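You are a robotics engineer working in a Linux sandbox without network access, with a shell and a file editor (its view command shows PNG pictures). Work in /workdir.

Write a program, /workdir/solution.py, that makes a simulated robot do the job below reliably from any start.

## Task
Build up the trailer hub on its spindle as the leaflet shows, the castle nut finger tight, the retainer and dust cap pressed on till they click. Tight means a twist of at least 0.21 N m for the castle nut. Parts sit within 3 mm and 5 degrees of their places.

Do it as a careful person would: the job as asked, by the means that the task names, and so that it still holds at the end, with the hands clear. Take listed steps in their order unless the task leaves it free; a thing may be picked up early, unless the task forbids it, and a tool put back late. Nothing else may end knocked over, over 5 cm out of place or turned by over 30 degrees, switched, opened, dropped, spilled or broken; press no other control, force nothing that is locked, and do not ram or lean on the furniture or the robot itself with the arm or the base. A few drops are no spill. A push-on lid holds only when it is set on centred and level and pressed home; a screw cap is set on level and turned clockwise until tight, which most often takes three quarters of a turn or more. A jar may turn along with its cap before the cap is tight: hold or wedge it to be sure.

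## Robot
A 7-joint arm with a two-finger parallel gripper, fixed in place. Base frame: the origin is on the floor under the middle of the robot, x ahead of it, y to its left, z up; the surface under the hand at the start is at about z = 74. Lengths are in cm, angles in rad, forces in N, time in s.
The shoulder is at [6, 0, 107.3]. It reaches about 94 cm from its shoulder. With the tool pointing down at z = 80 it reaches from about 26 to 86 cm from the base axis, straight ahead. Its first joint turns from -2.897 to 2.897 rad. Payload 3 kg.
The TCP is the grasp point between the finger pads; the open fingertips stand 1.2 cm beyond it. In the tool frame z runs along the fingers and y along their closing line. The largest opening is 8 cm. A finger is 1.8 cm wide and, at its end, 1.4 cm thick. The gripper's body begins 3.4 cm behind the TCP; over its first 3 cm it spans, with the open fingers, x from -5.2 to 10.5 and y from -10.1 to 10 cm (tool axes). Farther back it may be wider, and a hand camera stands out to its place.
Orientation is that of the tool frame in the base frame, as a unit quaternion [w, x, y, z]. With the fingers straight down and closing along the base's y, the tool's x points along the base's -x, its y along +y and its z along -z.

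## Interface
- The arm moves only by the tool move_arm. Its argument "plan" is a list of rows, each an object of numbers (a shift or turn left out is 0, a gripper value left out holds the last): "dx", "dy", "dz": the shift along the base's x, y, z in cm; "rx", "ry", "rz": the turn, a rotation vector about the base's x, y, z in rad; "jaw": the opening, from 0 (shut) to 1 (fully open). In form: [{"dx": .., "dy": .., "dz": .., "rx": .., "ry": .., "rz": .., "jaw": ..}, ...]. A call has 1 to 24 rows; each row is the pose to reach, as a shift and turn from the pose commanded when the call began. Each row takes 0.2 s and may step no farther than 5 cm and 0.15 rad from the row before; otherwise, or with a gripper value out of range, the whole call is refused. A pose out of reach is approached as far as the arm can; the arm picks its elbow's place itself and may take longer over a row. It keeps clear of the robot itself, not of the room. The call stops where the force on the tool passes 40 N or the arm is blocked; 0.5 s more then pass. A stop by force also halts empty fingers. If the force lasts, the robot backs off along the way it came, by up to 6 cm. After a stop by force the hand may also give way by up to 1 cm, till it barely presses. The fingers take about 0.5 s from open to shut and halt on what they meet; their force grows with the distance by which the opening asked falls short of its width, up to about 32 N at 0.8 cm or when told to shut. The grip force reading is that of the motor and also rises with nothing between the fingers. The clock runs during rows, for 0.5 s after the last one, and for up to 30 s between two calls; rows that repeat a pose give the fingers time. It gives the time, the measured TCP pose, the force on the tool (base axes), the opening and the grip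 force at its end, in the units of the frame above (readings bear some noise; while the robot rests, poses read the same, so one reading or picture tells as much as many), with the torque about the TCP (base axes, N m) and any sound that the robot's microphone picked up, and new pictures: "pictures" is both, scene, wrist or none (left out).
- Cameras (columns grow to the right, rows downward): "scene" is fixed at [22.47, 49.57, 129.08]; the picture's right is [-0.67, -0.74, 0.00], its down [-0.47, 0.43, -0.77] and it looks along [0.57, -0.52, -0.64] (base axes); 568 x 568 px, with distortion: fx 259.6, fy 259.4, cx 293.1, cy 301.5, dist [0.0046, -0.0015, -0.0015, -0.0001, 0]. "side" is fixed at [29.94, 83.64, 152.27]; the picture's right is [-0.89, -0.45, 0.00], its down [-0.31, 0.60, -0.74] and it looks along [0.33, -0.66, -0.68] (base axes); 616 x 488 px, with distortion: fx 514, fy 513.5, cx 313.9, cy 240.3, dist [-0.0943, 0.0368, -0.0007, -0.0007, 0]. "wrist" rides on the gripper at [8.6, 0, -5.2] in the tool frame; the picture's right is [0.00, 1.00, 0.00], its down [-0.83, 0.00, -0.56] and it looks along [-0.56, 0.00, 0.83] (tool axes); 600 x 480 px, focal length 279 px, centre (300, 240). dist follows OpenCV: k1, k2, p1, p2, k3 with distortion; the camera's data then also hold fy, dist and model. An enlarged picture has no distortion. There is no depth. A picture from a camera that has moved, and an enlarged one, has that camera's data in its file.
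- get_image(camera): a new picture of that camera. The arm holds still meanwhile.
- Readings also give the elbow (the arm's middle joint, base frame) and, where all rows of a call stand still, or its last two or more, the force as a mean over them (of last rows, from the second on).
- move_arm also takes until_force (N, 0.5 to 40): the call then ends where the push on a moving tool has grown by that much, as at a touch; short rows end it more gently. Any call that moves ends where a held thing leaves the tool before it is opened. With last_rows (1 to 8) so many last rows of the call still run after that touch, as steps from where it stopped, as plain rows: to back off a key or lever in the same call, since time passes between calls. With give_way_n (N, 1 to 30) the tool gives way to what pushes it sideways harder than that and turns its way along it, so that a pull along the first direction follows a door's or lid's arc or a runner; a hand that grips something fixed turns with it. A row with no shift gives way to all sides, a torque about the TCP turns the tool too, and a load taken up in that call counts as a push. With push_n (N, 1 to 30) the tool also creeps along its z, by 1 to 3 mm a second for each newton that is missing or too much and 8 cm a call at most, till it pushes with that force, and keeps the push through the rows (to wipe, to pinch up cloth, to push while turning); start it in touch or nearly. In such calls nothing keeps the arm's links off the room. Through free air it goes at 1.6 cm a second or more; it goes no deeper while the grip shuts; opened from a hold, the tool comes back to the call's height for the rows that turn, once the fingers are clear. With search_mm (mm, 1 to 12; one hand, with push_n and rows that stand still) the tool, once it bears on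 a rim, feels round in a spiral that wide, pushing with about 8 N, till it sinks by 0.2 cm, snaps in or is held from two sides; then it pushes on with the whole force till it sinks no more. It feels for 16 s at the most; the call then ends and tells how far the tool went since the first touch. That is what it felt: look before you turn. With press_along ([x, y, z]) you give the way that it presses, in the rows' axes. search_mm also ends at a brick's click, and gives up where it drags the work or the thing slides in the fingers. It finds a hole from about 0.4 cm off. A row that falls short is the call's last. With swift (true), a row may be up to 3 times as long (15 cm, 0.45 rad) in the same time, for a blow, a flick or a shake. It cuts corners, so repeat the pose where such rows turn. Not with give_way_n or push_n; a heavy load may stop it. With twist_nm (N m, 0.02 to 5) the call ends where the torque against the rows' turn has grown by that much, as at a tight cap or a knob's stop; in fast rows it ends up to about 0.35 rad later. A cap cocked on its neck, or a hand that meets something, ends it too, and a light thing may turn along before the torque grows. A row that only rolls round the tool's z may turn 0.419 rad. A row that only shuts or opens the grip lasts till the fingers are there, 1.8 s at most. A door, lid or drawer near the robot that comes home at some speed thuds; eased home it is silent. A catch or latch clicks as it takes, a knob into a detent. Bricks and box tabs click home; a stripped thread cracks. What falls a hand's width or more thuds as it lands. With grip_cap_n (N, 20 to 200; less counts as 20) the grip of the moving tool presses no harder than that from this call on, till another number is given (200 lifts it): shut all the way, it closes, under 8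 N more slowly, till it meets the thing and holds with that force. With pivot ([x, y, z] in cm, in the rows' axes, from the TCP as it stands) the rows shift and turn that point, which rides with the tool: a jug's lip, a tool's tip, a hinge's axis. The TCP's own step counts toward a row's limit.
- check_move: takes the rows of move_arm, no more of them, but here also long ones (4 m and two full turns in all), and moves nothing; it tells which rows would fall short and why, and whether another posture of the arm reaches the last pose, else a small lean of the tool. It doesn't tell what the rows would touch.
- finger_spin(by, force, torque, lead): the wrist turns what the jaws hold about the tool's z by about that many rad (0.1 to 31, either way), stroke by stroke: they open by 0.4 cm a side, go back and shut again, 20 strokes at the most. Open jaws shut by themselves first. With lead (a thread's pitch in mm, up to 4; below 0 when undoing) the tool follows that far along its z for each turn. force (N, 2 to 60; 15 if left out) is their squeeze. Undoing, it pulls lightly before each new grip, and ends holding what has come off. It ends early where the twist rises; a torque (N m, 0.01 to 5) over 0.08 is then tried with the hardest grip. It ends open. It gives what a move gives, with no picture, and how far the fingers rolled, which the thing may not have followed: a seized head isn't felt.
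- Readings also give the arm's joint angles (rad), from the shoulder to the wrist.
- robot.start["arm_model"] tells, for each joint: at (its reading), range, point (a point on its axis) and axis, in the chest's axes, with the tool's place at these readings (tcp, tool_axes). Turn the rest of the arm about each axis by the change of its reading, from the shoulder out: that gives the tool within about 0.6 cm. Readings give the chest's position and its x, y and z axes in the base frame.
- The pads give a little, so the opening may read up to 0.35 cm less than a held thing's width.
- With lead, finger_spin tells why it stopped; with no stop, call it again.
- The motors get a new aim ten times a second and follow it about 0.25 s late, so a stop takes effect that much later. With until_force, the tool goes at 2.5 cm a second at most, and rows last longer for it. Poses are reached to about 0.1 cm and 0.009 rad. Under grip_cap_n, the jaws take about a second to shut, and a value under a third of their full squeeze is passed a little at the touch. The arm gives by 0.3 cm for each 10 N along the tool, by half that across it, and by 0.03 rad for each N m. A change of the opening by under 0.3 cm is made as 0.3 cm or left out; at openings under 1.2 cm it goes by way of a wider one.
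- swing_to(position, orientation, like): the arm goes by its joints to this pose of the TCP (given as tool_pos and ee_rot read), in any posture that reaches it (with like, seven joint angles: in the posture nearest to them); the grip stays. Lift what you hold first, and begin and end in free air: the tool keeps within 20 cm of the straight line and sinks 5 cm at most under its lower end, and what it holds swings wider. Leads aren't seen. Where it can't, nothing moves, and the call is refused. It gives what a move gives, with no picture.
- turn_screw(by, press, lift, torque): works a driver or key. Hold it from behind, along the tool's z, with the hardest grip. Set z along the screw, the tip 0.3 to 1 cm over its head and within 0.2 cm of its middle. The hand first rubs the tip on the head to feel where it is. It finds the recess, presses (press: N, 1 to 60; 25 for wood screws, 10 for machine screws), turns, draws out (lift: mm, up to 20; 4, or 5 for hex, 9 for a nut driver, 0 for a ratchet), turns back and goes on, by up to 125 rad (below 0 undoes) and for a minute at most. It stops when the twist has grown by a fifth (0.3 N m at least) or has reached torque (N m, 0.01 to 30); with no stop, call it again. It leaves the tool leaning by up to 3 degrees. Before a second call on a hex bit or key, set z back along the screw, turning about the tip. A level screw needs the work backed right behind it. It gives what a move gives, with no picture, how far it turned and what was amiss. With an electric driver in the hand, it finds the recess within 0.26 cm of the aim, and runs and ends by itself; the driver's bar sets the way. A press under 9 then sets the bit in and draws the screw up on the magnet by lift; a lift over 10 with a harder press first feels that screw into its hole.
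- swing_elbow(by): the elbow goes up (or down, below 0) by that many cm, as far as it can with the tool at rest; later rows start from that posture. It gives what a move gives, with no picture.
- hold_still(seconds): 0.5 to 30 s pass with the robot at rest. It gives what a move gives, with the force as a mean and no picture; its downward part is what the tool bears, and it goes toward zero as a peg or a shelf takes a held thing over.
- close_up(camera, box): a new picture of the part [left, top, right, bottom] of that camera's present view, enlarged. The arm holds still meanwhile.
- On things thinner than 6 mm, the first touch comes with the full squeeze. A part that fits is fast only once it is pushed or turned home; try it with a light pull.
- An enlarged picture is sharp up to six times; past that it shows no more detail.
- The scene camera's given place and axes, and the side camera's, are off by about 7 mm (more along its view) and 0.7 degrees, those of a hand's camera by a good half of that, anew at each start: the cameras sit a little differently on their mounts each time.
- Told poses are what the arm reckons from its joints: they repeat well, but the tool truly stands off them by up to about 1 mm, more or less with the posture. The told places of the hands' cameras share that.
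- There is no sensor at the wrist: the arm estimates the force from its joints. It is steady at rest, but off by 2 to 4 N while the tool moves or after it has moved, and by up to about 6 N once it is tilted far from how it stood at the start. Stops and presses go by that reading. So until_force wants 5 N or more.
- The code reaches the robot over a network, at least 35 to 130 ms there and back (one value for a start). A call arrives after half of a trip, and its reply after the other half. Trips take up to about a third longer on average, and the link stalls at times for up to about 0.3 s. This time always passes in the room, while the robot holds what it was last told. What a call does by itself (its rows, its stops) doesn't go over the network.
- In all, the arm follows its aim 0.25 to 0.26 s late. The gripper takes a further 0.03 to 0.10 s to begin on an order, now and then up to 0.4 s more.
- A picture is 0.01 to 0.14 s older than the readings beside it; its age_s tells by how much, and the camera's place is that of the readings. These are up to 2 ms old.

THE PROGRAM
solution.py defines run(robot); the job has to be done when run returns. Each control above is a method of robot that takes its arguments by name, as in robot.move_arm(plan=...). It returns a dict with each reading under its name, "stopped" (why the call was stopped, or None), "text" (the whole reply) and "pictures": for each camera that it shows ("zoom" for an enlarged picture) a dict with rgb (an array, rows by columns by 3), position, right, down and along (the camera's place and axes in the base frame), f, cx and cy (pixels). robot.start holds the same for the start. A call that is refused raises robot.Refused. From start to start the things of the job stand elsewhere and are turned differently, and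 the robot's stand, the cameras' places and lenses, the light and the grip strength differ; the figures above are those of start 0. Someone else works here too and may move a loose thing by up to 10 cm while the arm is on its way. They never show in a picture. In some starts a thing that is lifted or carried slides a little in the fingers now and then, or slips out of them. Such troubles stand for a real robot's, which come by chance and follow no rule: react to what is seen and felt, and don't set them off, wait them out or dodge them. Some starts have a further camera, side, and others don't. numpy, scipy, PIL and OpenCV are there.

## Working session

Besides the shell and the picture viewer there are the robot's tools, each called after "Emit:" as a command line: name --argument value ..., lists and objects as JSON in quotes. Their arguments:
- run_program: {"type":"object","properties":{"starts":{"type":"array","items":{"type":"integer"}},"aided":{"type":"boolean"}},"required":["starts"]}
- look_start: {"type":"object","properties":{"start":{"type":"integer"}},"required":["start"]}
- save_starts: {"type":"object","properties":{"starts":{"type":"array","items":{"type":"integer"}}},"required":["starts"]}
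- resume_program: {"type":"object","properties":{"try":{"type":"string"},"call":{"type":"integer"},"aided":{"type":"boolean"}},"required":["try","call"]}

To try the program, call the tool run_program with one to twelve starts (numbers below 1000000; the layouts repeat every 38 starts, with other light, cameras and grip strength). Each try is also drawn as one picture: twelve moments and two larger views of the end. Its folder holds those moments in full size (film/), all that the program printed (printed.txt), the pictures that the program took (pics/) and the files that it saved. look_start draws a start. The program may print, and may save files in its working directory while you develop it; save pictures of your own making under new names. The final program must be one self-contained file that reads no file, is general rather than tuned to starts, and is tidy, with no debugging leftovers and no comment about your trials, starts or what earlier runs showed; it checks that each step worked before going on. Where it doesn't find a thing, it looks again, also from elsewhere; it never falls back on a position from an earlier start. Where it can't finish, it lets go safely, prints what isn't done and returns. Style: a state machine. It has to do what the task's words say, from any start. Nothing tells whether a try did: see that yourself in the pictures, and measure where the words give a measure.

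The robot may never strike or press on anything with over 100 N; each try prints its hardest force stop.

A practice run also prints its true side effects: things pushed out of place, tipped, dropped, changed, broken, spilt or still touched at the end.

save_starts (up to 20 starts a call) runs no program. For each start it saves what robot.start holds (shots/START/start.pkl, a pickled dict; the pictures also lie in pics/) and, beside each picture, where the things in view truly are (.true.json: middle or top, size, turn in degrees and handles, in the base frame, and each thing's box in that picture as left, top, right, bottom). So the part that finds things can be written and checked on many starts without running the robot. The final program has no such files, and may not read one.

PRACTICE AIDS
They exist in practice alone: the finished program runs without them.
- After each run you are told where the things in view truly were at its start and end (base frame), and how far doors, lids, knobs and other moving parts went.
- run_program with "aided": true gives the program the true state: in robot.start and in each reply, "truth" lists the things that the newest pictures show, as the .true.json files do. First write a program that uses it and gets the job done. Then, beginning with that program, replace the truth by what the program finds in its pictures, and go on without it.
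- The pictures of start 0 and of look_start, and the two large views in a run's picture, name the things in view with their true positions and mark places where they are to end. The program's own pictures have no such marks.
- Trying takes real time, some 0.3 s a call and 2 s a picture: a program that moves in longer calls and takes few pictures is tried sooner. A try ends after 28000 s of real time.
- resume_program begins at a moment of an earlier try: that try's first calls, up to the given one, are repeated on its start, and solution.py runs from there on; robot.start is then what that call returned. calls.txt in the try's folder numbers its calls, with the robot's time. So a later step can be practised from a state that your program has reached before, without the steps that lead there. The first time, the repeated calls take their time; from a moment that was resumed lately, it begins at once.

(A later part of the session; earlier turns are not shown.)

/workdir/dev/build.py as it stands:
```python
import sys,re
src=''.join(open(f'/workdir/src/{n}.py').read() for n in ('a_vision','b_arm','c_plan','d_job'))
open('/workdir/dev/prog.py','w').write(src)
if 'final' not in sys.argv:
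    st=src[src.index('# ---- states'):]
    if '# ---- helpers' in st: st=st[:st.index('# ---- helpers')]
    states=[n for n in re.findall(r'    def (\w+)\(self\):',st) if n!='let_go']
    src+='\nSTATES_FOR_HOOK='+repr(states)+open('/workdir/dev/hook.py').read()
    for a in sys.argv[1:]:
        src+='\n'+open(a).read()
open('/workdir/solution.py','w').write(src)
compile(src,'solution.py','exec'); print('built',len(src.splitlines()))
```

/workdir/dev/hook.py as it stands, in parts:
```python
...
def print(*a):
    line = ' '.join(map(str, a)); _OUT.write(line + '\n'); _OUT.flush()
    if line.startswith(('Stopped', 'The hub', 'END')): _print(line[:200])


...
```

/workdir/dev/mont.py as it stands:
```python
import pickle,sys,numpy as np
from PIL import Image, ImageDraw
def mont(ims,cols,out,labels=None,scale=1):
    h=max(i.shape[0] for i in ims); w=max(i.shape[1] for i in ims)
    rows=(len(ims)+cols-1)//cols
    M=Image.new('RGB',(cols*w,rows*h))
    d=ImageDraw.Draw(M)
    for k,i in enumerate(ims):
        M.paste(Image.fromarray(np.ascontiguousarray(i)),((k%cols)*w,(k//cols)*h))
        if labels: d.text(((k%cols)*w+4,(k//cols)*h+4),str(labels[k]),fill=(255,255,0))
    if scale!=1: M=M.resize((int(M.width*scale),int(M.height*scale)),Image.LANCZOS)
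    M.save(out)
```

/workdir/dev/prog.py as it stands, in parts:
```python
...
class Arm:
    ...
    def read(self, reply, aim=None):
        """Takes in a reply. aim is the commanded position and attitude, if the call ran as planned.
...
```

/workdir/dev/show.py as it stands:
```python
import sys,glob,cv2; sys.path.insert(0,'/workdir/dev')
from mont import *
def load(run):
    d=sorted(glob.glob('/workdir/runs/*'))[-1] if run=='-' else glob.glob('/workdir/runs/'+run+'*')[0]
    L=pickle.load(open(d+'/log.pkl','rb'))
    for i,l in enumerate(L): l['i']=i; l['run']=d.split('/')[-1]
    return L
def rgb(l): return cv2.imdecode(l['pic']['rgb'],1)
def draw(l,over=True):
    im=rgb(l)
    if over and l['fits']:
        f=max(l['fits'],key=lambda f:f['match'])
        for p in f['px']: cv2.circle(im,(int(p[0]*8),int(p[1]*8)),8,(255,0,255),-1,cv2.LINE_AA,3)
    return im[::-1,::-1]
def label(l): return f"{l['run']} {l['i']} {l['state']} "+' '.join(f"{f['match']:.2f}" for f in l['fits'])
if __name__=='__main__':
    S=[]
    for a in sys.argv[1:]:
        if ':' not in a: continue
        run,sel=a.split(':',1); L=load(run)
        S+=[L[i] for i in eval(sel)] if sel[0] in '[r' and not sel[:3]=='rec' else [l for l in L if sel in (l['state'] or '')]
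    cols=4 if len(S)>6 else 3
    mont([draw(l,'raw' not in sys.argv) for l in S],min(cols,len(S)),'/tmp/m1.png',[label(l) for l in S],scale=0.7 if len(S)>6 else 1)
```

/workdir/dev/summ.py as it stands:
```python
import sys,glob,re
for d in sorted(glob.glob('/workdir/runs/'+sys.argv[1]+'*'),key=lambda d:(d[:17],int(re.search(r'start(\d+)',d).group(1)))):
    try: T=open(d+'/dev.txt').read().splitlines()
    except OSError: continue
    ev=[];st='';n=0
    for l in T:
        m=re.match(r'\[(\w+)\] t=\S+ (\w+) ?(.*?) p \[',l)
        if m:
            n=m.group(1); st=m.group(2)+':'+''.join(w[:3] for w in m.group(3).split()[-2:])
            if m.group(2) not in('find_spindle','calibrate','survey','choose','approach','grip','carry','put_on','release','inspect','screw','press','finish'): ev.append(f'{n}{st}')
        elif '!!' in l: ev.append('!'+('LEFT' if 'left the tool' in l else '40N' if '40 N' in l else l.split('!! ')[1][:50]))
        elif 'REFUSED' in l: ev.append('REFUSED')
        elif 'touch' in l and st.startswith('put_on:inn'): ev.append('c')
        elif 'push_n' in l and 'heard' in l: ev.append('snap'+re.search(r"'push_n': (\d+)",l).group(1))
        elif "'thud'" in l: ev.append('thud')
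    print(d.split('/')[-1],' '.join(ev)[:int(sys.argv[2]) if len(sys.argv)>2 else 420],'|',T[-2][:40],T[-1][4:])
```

Emit:
run_program --starts '[46,47]'

```text
start 46: the program ran to its end; ended at 498 s after 253 calls; force stops 0; side effects: none; picture: runs/043_start46/film.png
truly, at the start (base frame, cm): grease seal middle [52.7, 11.4, 74.4], turned -64.0 degrees; taper bearing middle [55.0, 28.3, 74.7], turned 18.0 degrees; wheel hub middle [70.4, 41.4, 78.0], turned -16.0 degrees; taper bearing middle [52.9, -3.3, 74.8], turned 120.0 degrees; spindle washer middle [57.0, -21.9, 75.7], turned 120.0 degrees; castle nut middle [61.1, -4.2, 74.9], turned 19.0 degrees; nut retainer middle [69.3, -26.4, 74.5], turned -132.0 degrees; dust cap middle [70.0, -10.8, 75.6], turned 87.0 degrees
truly, at the end (base frame, cm): grease seal middle [63.0, 10.0, 78.2], turned -39.0 degrees; taper bearing middle [63.0, 10.0, 79.5], turned 3.0 degrees; wheel hub middle [63.0, 10.1, 82.4], turned -82.0 degrees; taper bearing middle [63.0, 10.0, 85.0], turned 103.0 degrees; spindle washer middle [62.9, 10.0, 85.9], turned 100.0 degrees; castle nut middle [63.0, 10.0, 86.9], turned 9.0 degrees; nut retainer middle [63.0, 10.0, 88.0], turned -96.0 degrees; dust cap middle [63.0, 10.1, 87.6], turned 106.0 degrees; leaflet middle [92.3, 0.3, 87.3], turned -90.0 degrees
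The hub is built up.

start 47: the program ran to its end; ended at 1003 s after 383 calls; force stops 0; side effects: none; picture: runs/043_start47/film.png
truly, at the start (base frame, cm): grease seal middle [74.2, 26.7, 74.4], turned 87.0 degrees; taper bearing middle [48.6, 57.9, 74.7], turned -169.0 degrees; wheel hub middle [70.1, 47.0, 78.0], turned -163.0 degrees; taper bearing middle [53.9, 15.1, 74.8], turned 56.0 degrees; spindle washer middle [51.2, 4.9, 75.7], turned 75.0 degrees; castle nut middle [75.5, 19.5, 74.9], turned -138.0 degrees; nut retainer middle [39.4, 20.1, 74.5], turned -133.0 degrees; dust cap middle [63.0, 16.7, 75.6], turned 153.0 degrees
truly, at the end (base frame, cm): grease seal middle [63.0, 30.0, 78.2], turned -29.0 degrees; taper bearing middle [63.0, 30.0, 79.5], turned 162.0 degrees; wheel hub middle [63.0, 30.0, 82.4], turned -155.0 degrees; taper bearing middle [63.0, 30.0, 85.0], turned 67.0 degrees; spindle washer middle [62.9, 30.0, 85.9], turned 117.0 degrees; castle nut middle [63.0, 30.0, 86.9], turned -79.0 degrees; nut retainer middle [39.4, 20.1, 74.5], turned -133.0 degrees; dust cap middle [63.0, 16.7, 75.6], turned 153.0 degrees; leaflet middle [94.9, 36.2, 87.3], turned -94.0 degrees; washer rest middle [51.2, 4.9, 74.8], turned -15.0 degrees
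Stopped: the castle nut couldn't be fitted. Not fitted: castle nut, nut retainer, dust cap.
```

```bash
cd /workdir && cp solution.py fallback_v2.py && ls runs/043_start47 && grep -n "finger_spin" runs/043_start47/calls.txt | cut -c1-400 | head -30; sed -n 1,3p runs/043_start47/calls.txt | cut -c1-300; tail -30 runs/043_start46/calls.txt | cut -c1-220
```

```text
calls.txt
film
film.png
pics
printed.txt
solution.py
377:377 895.8 s finger_spin
378:378 997.5 s finger_spin
1 0.1 s get_image
2 0.1 s get_image
3 0.3 s close_up
224 456.2 s move_arm
225 457.0 s move_arm
226 457.8 s move_arm
227 459.0 s move_arm
228 459.1 s close_up
229 461.9 s move_arm
230 462.0 s get_image
231 463.5 s move_arm
232 466.4 s move_arm
233 468.0 s move_arm
234 468.1 s close_up
235 471.3 s move_arm
236 471.4 s close_up
237 472.4 s move_arm
238 474.4 s move_arm
239 475.9 s move_arm
240 476.9 s move_arm
241 478.6 s move_arm
242 480.6 s move_arm
243 480.7 s close_up
244 482.5 s move_arm
245 486.2 s move_arm
246 488.5 s move_arm
247 490.7 s move_arm
248 493.4 s move_arm
249 494.2 s move_arm
250 495.0 s move_arm
251 496.2 s move_arm
252 496.3 s close_up
253 497.9 s move_arm
```

```bash
cd /workdir && python dev/build.py
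```

```text
built 1484
```

Emit:
run_program --starts '[47,48,49,50]' --aided true

```text
start 47: the program ran to its end; ended at 816 s after 372 calls; force stops 0; side effects: none; picture: runs/044_start47/film.png
truly, at the start (base frame, cm): grease seal middle [74.2, 26.7, 74.4], turned 87.0 degrees; taper bearing middle [48.6, 57.9, 74.7], turned -169.0 degrees; wheel hub middle [70.1, 47.0, 78.0], turned -163.0 degrees; taper bearing middle [53.9, 15.1, 74.8], turned 56.0 degrees; spindle washer middle [51.2, 4.9, 75.7], turned 75.0 degrees; castle nut middle [75.5, 19.5, 74.9], turned -138.0 degrees; nut retainer middle [39.4, 20.1, 74.5], turned -133.0 degrees; dust cap middle [63.0, 16.7, 75.6], turned 153.0 degrees
truly, at the end (base frame, cm): grease seal middle [63.0, 30.0, 78.2], turned -23.0 degrees; taper bearing middle [63.0, 30.0, 79.5], turned -135.0 degrees; wheel hub middle [63.0, 30.0, 82.4], turned -151.0 degrees; taper bearing middle [63.0, 30.0, 85.0], turned 46.0 degrees; spindle washer middle [63.0, 30.0, 85.9], turned 129.0 degrees; castle nut middle [63.0, 30.0, 86.9], turned 48.0 degrees; nut retainer middle [63.0, 30.0, 88.0], turned -137.0 degrees; dust cap middle [63.0, 16.7, 75.6], turned 153.0 degrees
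Stopped: the dust cap couldn't be fitted. Not fitted: dust cap.
END t 815.5 calls 372 pictures 120 cpu 198

start 48: the program ran to its end; ended at 518 s after 257 calls; force stops 0; side effects: none; picture: runs/044_start48/film.png
truly, at the start (base frame, cm): grease seal middle [58.0, 22.2, 74.4], turned -116.0 degrees; taper bearing middle [76.1, 50.5, 74.7], turned -69.0 degrees; wheel hub middle [55.3, 45.7, 78.0], turned 165.0 degrees; taper bearing middle [70.2, 17.5, 74.8], turned 108.0 degrees; spindle washer middle [70.6, 5.8, 75.7], turned 112.0 degrees; castle nut middle [83.3, 13.8, 74.9], turned -22.0 degrees; nut retainer middle [48.6, 14.7, 74.5], turned -137.0 degrees; dust cap middle [70.4, -4.7, 75.6], turned 35.0 degrees
truly, at the end (base frame, cm): grease seal middle [73.0, 30.0, 78.2], turned -104.0 degrees; taper bearing middle [73.0, 30.0, 79.5], turned 113.0 degrees; wheel hub middle [73.0, 30.0, 82.4], turned 113.0 degrees; taper bearing middle [73.0, 30.0, 85.0], turned 62.0 degrees; spindle washer middle [73.0, 30.0, 85.9], turned 117.0 degrees; castle nut middle [73.0, 30.0, 86.9], turned -76.0 degrees; nut retainer middle [73.0, 30.0, 88.0], turned -132.0 degrees; dust cap middle [73.0, 30.0, 87.4], turned 64.0 degrees; leaflet middle [100.2, 30.4, 87.3], turned -89.0 degrees; washer rest middle [70.6, 5.8, 74.8], turned 22.0 degrees
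The hub is built up.
END t 518.1 calls 257 pictures 68 cpu 52

start 49: the program ran to its end; ended at 597 s after 302 calls; force stops 0; side effects: none; picture: runs/044_start49/film.png
truly, at the start (base frame, cm): grease seal middle [60.5, 51.6, 74.4], turned -117.0 degrees; taper bearing middle [61.6, 61.7, 74.7], turned -66.0 degrees; wheel hub middle [73.6, 46.6, 78.0], turned -19.0 degrees; taper bearing middle [45.5, 19.7, 74.8], turned 107.0 degrees; spindle washer middle [49.0, 1.9, 75.7], turned 101.0 degrees; castle nut middle [70.3, 16.7, 74.9], turned -117.0 degrees; nut retainer middle [72.9, 29.3, 74.5], turned -8.0 degrees; dust cap middle [55.0, 15.6, 75.6], turned -104.0 degrees
truly, at the end (base frame, cm): 
The hub is built up.
END t 596.6 calls 302 pictures 80 cpu 57

start 50: the program ran to its end; ended at 544 s after 279 calls; force stops 0; side effects: none; picture: runs/044_start50/film.png
truly, at the start (base frame, cm): grease seal middle [61.2, 20.0, 74.4], turned -39.0 degrees; taper bearing middle [71.9, 43.3, 74.7], turned -112.0 degrees; wheel hub middle [69.9, 57.6, 78.0], turned 148.0 degrees; taper bearing middle [67.0, 11.0, 74.8], turned 97.0 degrees; spindle washer middle [58.5, 0.2, 75.7], turned 86.0 degrees; castle nut middle [77.2, 22.4, 74.9], turned 95.0 degrees; nut retainer middle [78.4, 32.1, 74.5], turned -137.0 degrees; dust cap middle [68.7, 1.0, 75.6], turned 20.0 degrees; washer rest middle [58.5, 0.2, 74.8], turned -4.0 degrees
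truly, at the end (base frame, cm): grease seal middle [68.0, 30.0, 78.2], turned -58.0 degrees; taper bearing middle [68.0, 30.0, 79.5], turned 158.0 degrees; wheel hub middle [67.9, 30.0, 82.4], turned 106.0 degrees; taper bearing middle [68.0, 30.0, 85.0], turned 128.0 degrees; spindle washer middle [67.9, 30.1, 85.9], turned 114.0 degrees; castle nut middle [68.0, 30.0, 86.9], turned 103.0 degrees; nut retainer middle [68.0, 30.0, 88.0], turned 75.0 degrees; dust cap middle [68.0, 30.0, 87.4], turned 44.0 degrees; leaflet middle [97.9, 37.6, 87.3], turned -92.0 degrees
The hub is built up.
END t 544.0 calls 279 pictures 73 cpu 50
```

```bash
cd /workdir && python dev/summ.py 044 900; grep -n "dust cap" runs/044_start47/dev.txt | head -5; awk '/approach dust cap/{f=1} f' runs/044_start47/dev.txt | head -60 | cut -c1-200
```

```text
044_start47 thud !LEFT 60recover:innbea !Interrupted the fingers met something 73recover:innbea snap30 !Interrupted the part isn't there 307recover:duscap !Interrupted the part isn't there 318recover:duscap !GiveUp the dust cap couldn't be fitted | Stopped: the dust cap couldn't be fitted t 815.5 calls 372 pictures 120 cpu 198
044_start48 60set_down:innbea 176set_down:casnut snap30 snap20 | The hub is built up. t 518.1 calls 257 pictures 68 cpu 52
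044_start49 47recover:gresea 47set_down:gresea thud !LEFT 67recover:gresea 135set_down:nutret 156set_down:whehub snap30 snap30 | The hub is built up. t 596.6 calls 302 pictures 80 cpu 57
044_start50 !Interrupted the part isn't there 33recover:gresea 92set_down:casnut 113set_down:nutret 133set_down:whehub snap30 snap20 | The hub is built up. t 544.0 calls 279 pictures 73 cpu 50
156:[221] t=478.6 approach dust cap p [ 39.15  30.21 110.  ] op 5.61
160:[225] t=484.8 survey dust cap p [62.71 16.53 83.37] op 6.7
162:[229] t=495.5 choose dust cap p [ 39.15  30.21 110.  ] op 6.7
163:[229] t=495.5 approach dust cap p [ 39.15  30.21 110.  ] op 6.7
167:[233] t=502.0 survey dust cap p [62.6  16.49 83.38] op 6.7
[221] t=478.6 approach dust cap p [ 39.15  30.21 110.  ] op 5.61
    fit[64] CAP [63.02 16.52 73.98] tilt 0.0 m 0.58 err [ 0.02 -0.18 -0.02] true tilt 0
    fallen[64] CAP [63.18 16.06 74.27] tilt 5.5 m 0.44 err [ 0.04 -0.58  0.26] true tilt 0
    grasp roll 1.31 tilt -0.00 shift [0.  0.  0.8] cost 0.4 direct True
[225] t=484.8 survey dust cap p [62.71 16.53 83.37] op 6.7
    fit[66] CAP [62.64 16.5  73.99] tilt 0.0 m 1.00 err [-0.36 -0.2  -0.01] true tilt 0
[229] t=495.5 choose dust cap p [ 39.15  30.21 110.  ] op 6.7
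[229] t=495.5 approach dust cap p [ 39.15  30.21 110.  ] op 6.7
    fit[67] CAP [63.   16.53 73.98] tilt 0.0 m 0.52 err [-0.   -0.17 -0.02] true tilt 0
    fallen[67] CAP [62.95 16.66 74.13] tilt 7.2 m 0.53 err [ 0.02 -0.23  0.12] true tilt 0
    grasp roll 1.31 tilt -0.00 shift [0.  0.  0.8] cost 0.4 direct True
[233] t=502.0 survey dust cap p [62.6  16.49 83.38] op 6.7
    fit[69] CAP [62.63 16.5  73.99] tilt 0.0 m 1.00 err [-0.37 -0.2  -0.01] true tilt 0
[237] t=513.1 choose dust cap p [ 39.18  30.26 110.  ] op 6.7
[237] t=513.1 approach dust cap p [ 39.18  30.26 110.  ] op 6.7
    fit[70] CAP [63.02 16.52 73.99] tilt 0.0 m 0.48 err [ 0.02 -0.18 -0.01] true tilt 0
    fallen[70] CAP [62.97 16.64 74.06] tilt 5.9 m 0.56 err [ 0.04 -0.21  0.05] true tilt 0
    grasp roll 1.31 tilt -0.00 shift [0.  0.  0.8] cost 0.4 direct True
[241] t=519.7 survey dust cap p [62.6  16.47 83.39] op 6.7
    fit[72] CAP [62.63 16.48 73.99] tilt 0.0 m 1.00 err [-0.37 -0.22 -0.01] true tilt 0
[245] t=530.4 choose dust cap p [ 39.1   30.25 110.  ] op 6.7
[245] t=530.4 approach dust cap p [ 39.1   30.25 110.  ] op 6.7
    fit[73] CAP [63.02 16.52 73.98] tilt 0.0 m 0.52 err [ 0.02 -0.18 -0.02] true tilt 0
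    fallen[73] CAP [63.01 16.43 74.67] tilt 19.2 m 0.48 err [ 0.01 -0.8   0.58] true tilt 0
    grasp roll 1.31 tilt -0.00 shift [0.  0.  0.8] cost 0.4 direct True
[249] t=536.9 survey dust cap p [62.65 16.43 83.37] op 6.7
    fit[75] CAP [62.59 16.49 73.99] tilt 0.0 m 1.00 err [-0.41 -0.21 -0.01] true tilt 0
[253] t=546.9 choose dust cap p [ 39.13  30.22 110.03] op 6.7
[253] t=546.9 approach dust cap p [ 39.13  30.22 110.03] op 6.7
    fit[76] CAP [63.03 16.53 73.98] tilt 0.0 m 0.55 err [ 0.03 -0.17 -0.02] true tilt 0
    fallen[76] CAP [62.98 16.67 74.07] tilt 6.6 m 0.57 err [ 0.05 -0.2   0.06] true tilt 0
    grasp roll 1.31 tilt -0.00 shift [0.  0.  0.8] cost 0.4 direct True
[257] t=553.2 survey dust cap p [62.6  16.48 83.38] op 6.7
    fit[78] CAP [62.64 16.51 73.99] tilt 0.0 m 1.00 err [-0.36 -0.19 -0.01] true tilt 0
[261] t=564.1 choose dust cap p [ 39.14  30.28 110.  ] op 6.7
[261] t=564.1 approach dust cap p [ 39.14  30.28 110.  ] op 6.7
    fit[79] CAP [63.   16.53 73.98] tilt 0.0 m 0.53 err [ 0.   -0.17 -0.02] true tilt 0
    fallen[79] CAP [62.94 16.64 74.16] tilt 7.0 m 0.50 err [ 0.03 -0.24  0.15] true tilt 0
    grasp roll 1.31 tilt -0.00 shift [0.  0.  0.8] cost 0.4 direct True
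[265] t=570.6 survey dust cap p [62.63 16.49 83.41] op 6.7
    fit[81] CAP [62.64 16.48 73.99] tilt 0.0 m 1.00 err [-0.36 -0.22 -0.01] true tilt 0
[269] t=581.9 choose dust cap p [ 39.17  30.23 110.  ] op 6.7
[269] t=581.9 approach dust cap p [ 39.17  30.23 110.  ] op 6.7
    fit[82] CAP [63.03 16.51 73.99] tilt 0.0 m 0.46 err [ 0.03 -0.19 -0.01] true tilt 0
    fallen[82] CAP [63.2  16.08 74.18] tilt 9.5 m 0.40 err [ 0.15 -0.36  0.16] true tilt 0
    grasp roll 1.31 tilt -0.00 shift [0.  0.  0.8] cost 0.4 direct True
[273] t=588.7 survey dust cap p [62.65 16.45 83.38] op 6.7
    fit[84] CAP [62.61 16.5  73.99] tilt 0.0 m 1.00 err [-0.39 -0.2  -0.01] true tilt 0
[277] t=600.4 choose dust cap p [ 39.16  30.18 109.99] op 6.7
[277] t=600.4 approach dust cap p [ 39.16  30.18 109.99] op 6.7
    fit[85] CAP [63.02 16.52 73.99] tilt 0.0 m 0.48 err [ 0.02 -0.18 -0.01] true tilt 0
    fallen[85] CAP [62.96 16.64 74.1 ] tilt 6.3 m 0.53 err [ 0.04 -0.22  0.09] true tilt 0
    grasp roll 1.31 tilt -0.00 shift [0.  0.  0.8] cost 0.4 direct True
[281] t=606.8 survey dust cap p [62.58 16.5  83.36] op 6.7
    fit[87] CAP [62.62 16.49 73.99] tilt 0.0 m 1.00 err [-0.38 -0.21 -0.01] true tilt 0
[285] t=618.5 choose dust cap p [ 39.14  30.26 110.  ] op 6.7
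[285] t=618.5 approach dust cap p [ 39.14  30.26 110.  ] op 6.7
    fit[88] CAP [63.01 16.53 73.98] tilt 0.0 m 0.50 err [ 0.01 -0.17 -0.02] true tilt 0
    fallen[88] CAP [62.98 16.44 74.67] tilt 19.1 m 0.52 err [-0.   -0.79  0.58] true tilt 0
    grasp roll 1.31 tilt -0.00 shift [0.  0.  0.8] cost 0.4 direct True
```

```bash
cd /workdir && head -22 runs/044_start47/dev.txt | cut -c1-200; python dev/show.py "044_start47:[64,66,67,70,73,76]"
```

```text
[1] t=None find_spindle grease seal p [ 19.89  34.8  109.97] op 7.99
    fit[2] SPINDLE_AND_PLATE [63.39 30.23 74.1 ] tilt 0.9 m 0.85 
[3] t=None calibrate grease seal p [ 19.89  34.8  109.97] op 7.99
    fit[3] SPINDLE [63.08 30.49 73.93] tilt 0.7 m 0.95 
    fit[4] SPINDLE [63.37 30.13 73.98] tilt 0.4 m 0.87 
    fit[5] SPINDLE [63.31 29.91 74.  ] tilt 0.1 m 0.84 
    fit[6] SPINDLE [63.19 30.   73.91] tilt 0.2 m 0.81 
    fit[7] SPINDLE [63.17 29.97 73.99] tilt 0.1 m 0.89 
    fit[8] SPINDLE [63.19 29.99 73.96] tilt 0.1 m 0.89 
    mount [-0.15  0.38 -0.09  1.07 -0.78  0.38] spindle [63.15 29.96 74.  ] -0.011
[16] t=29.2 survey grease seal p [63.14 30.   88.07] op 7.99
    fit[10] SEAL [74.04 26.31 74.  ] tilt 0.0 m 0.82 err [-0.16 -0.39  0.05] true tilt 0
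    fit[11] RETAINER [39.34 20.2  74.01] tilt 0.0 m 0.71 err [-0.06  0.1   0.03] true tilt 0
    fit[12] WASHER [50.85  4.91 75.6 ] tilt 0.0 m 0.92 err [-0.35  0.01  0.05] true tilt 0
    fit[13] HUB [70.35 46.57 73.98] tilt 0.0 m 0.89 err [ 0.25 -0.43 -0.02] true tilt 0
    fit[14] NUT [75.23 19.11 74.  ] tilt 0.0 m 0.93 err [-0.27 -0.39 -0.01] true tilt 0
    fit[15] CAP [62.78 16.45 74.  ] tilt 0.0 m 1.00 err [-0.22 -0.25 -0.  ] true tilt 0
    fit[16] NARROW_END_UP [53.52 15.05 74.  ] tilt 0.0 m 0.22 err [-0.38 -0.05 -0.05] true tilt 180
    fit[16] WIDE_END_UP [53.67 14.97 74.  ] tilt 0.0 m 0.88 err [-0.23 -0.13 -0.05] true tilt 180
    fit[17] NARROW_END_UP [48.96 57.69 74.01] tilt 0.0 m 0.92 err [ 0.36 -0.21  0.06] true tilt 0
    leaflet [21.5 -0.   0. ]
[27] t=32.9 choose grease seal p [ 39.16  30.18 110.  ] op 7.99
```

View /tmp/m1.png

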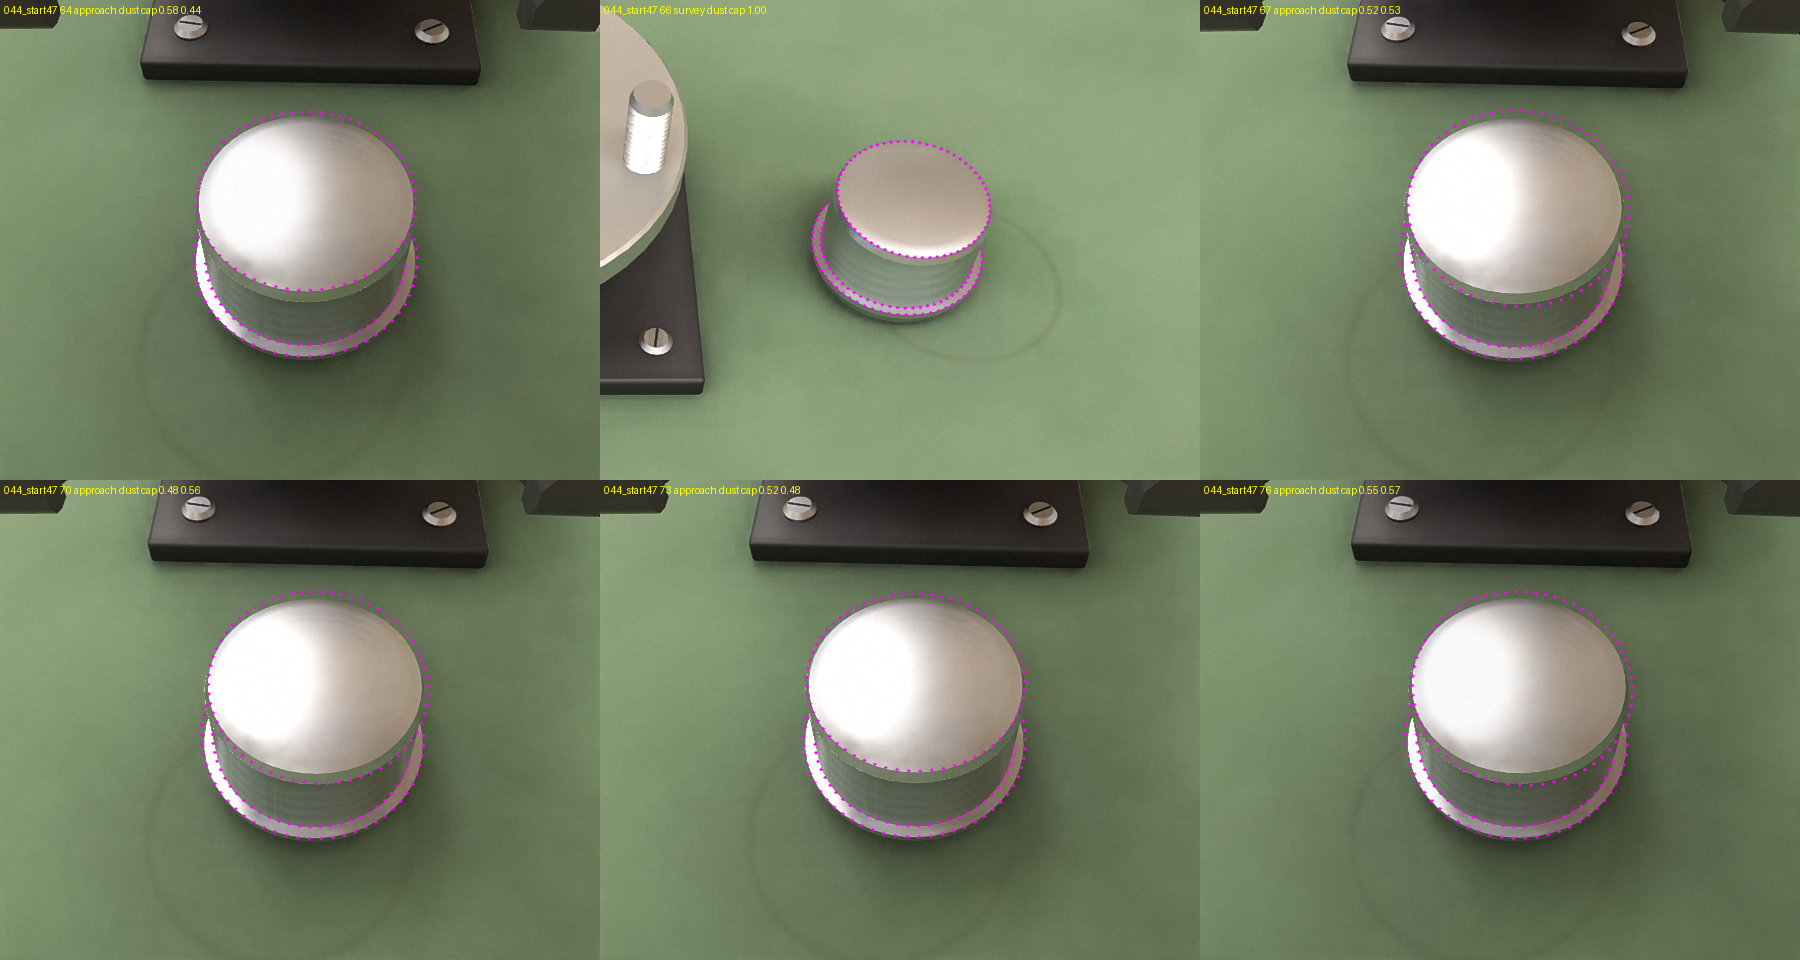

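```bash
cd /workdir && cat > dev/t_weak.py <<'EOF'
import sys,glob,re,collections
import numpy as np
R=collections.defaultdict(list)
for d in sorted(glob.glob('/workdir/runs/04[1-9]*')+glob.glob('/workdir/runs/0[5-9]*')):
    try: T=open(d+'/dev.txt').read().splitlines()
    except OSError: continue
    st=''
    for l in T:
        m=re.match(r'\[(\w+)\] t=\S+ (\w+) ?(.*?) p \[',l)
        if m: st=m.group(2); continue
        m=re.match(r'\s+fit\[(\d+)\] (\w+) .* m (\S+) err \[(.*?)\] true tilt (\d+)',l)
        if m:
            e=np.array(m.group(4).split(),float); tt=int(m.group(5))
            if np.linalg.norm(e)<0.6 and (tt<8 and m.group(2)!='WIDE_END_UP' or tt>172 and m.group(2)=='WIDE_END_UP'):
                R[m.group(2),st].append((float(m.group(3)),d.split('/')[-1],int(m.group(1))))
for k in sorted(R):
    v=sorted(R[k]); seen=set(); u=[]
    for x in v:
        if x[1] not in seen: seen.add(x[1]); u.append(x)
    print(k,len(u),'median',u[len(u)//2][0],' low:',[(a,b[4:].replace('start',''),c) for a,b,c in u[:4] if a<0.75])
EOF
python dev/t_weak.py
```

```text
('CAP', 'approach') 15 median 0.98  low: [(0.42, '47', 117), (0.61, '15', 82), (0.62, '8', 63), (0.66, '19', 61)]
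('CAP', 'carry') 14 median 0.92  low: []
('CAP', 'grip') 15 median 0.95  low: [(0.45, '47', 99)]
('CAP', 'inspect') 13 median 0.89  low: []
('CAP', 'survey') 18 median 0.98  low: [(0.56, '19', 71), (0.57, '14', 15), (0.61, '15', 15), (0.64, '3', 15)]
('HUB', 'approach') 17 median 0.86  low: []
('HUB', 'carry') 16 median 0.94  low: []
('HUB', 'grip') 17 median 0.94  low: []
('HUB', 'inspect') 16 median 0.88  low: [(0.7, '8', 34)]
('HUB', 'survey') 18 median 0.89  low: [(0.64, '19', 35)]
('NARROW_END_UP', 'approach') 17 median 0.91  low: []
('NARROW_END_UP', 'carry') 17 median 0.93  low: []
('NARROW_END_UP', 'grip') 17 median 0.95  low: []
('NARROW_END_UP', 'inspect') 17 median 0.96  low: []
('NARROW_END_UP', 'put_on') 2 median 0.91  low: []
('NARROW_END_UP', 'survey') 18 median 0.88  low: []
('NUT', 'approach') 17 median 0.91  low: [(0.45, '47', 54)]
('NUT', 'carry') 15 median 0.93  low: []
('NUT', 'grip') 17 median 0.95  low: [(0.71, '47', 55)]
('NUT', 'inspect') 15 median 0.95  low: []
('NUT', 'survey') 18 median 0.88  low: []
('RETAINER', 'approach') 15 median 0.88  low: []
('RETAINER', 'carry') 15 median 0.98  low: []
('RETAINER', 'grip') 15 median 0.93  low: []
('RETAINER', 'inspect') 15 median 0.91  low: []
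('RETAINER', 'survey') 18 median 0.81  low: [(0.67, '48', 11), (0.71, '47', 11), (0.74, '45', 11)]
('SEAL', 'approach') 18 median 0.89  low: []
('SEAL', 'carry') 17 median 0.95  low: []
('SEAL', 'grip') 18 median 0.95  low: []
('SEAL', 'inspect') 17 median 0.88  low: []
('SEAL', 'survey') 18 median 0.86  low: []
('WASHER', 'approach') 16 median 0.86  low: [(0.61, '47', 46)]
('WASHER', 'carry') 16 median 0.95  low: []
('WASHER', 'grip') 16 median 0.96  low: []
('WASHER', 'inspect') 16 median 0.96  low: []
('WASHER', 'put_on') 3 median 0.92  low: []
('WASHER', 'survey') 18 median 0.9  low: []
('WIDE_END_UP', 'approach') 16 median 0.92  low: []
('WIDE_END_UP', 'carry') 16 median 0.93  low: []
('WIDE_END_UP', 'grip') 16 median 0.91  low: []
('WIDE_END_UP', 'inspect') 16 median 0.97  low: []
('WIDE_END_UP', 'survey') 18 median 0.88  low: []
```

```bash
cd /workdir && python dev/show.py "044_start47:[54,55,46,99]" "041_start15:[82,15]" "041_start8:[63]" "041_start19:[61,71]" "041_start14:[15]" "042_start3:[15]" "044_start48:[11]"; sed -n '/approach castle/,/carry castle/p' runs/044_start47/dev.txt | cut -c1-160
```

```text
[165] t=247.2 approach castle nut p [ 39.19  30.19 109.99] op 6.11
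    fit[51] NUT [75.57 19.34 73.98] tilt 0.0 m 0.48 err [ 0.07 -0.16 -0.03] true tilt 0
    fallen[51] NUT [75.48 19.22 73.87] tilt 5.2 m 0.51 err [ 0.01 -0.21 -0.14] true tilt 0
    grasp roll 2.02 tilt -0.00 shift [0.   0.   0.91] cost 0.6 direct True
[169] t=254.5 survey castle nut p [75.23 19.17 82.81] op 4.92
    fit[53] NUT [75.07 19.15 74.  ] tilt 0.0 m 0.95 err [-0.43 -0.35 -0.01] true tilt 0
[173] t=272.0 choose castle nut p [ 39.11  30.23 109.96] op 4.92
[173] t=272.0 approach castle nut p [ 39.11  30.23 109.96] op 4.92
    fit[54] NUT [75.6  19.32 73.98] tilt 0.0 m 0.45 err [ 0.1  -0.18 -0.03] true tilt 0
    fallen[54] NUT [75.66 19.28 73.75] tilt 5.1 m 0.60 err [ 0.1  -0.17 -0.27] true tilt 0
    grasp roll 2.02 tilt -0.00 shift [0.   0.   0.91] cost 0.6 direct True
[177] t=279.6 grip castle nut p [75.1  19.13 82.78] op 4.92
    fit[55] NUT [75.5  19.43 73.55] tilt 3.9 m 0.71 err [-0.04 -0.02 -0.46] true tilt 0
[183] t=299.9 carry castle nut p [75.42 19.42 77.33] op 2.81 held [0.04 0.01 1.8 ] [-0.07 -0.01 -1.  ]
```

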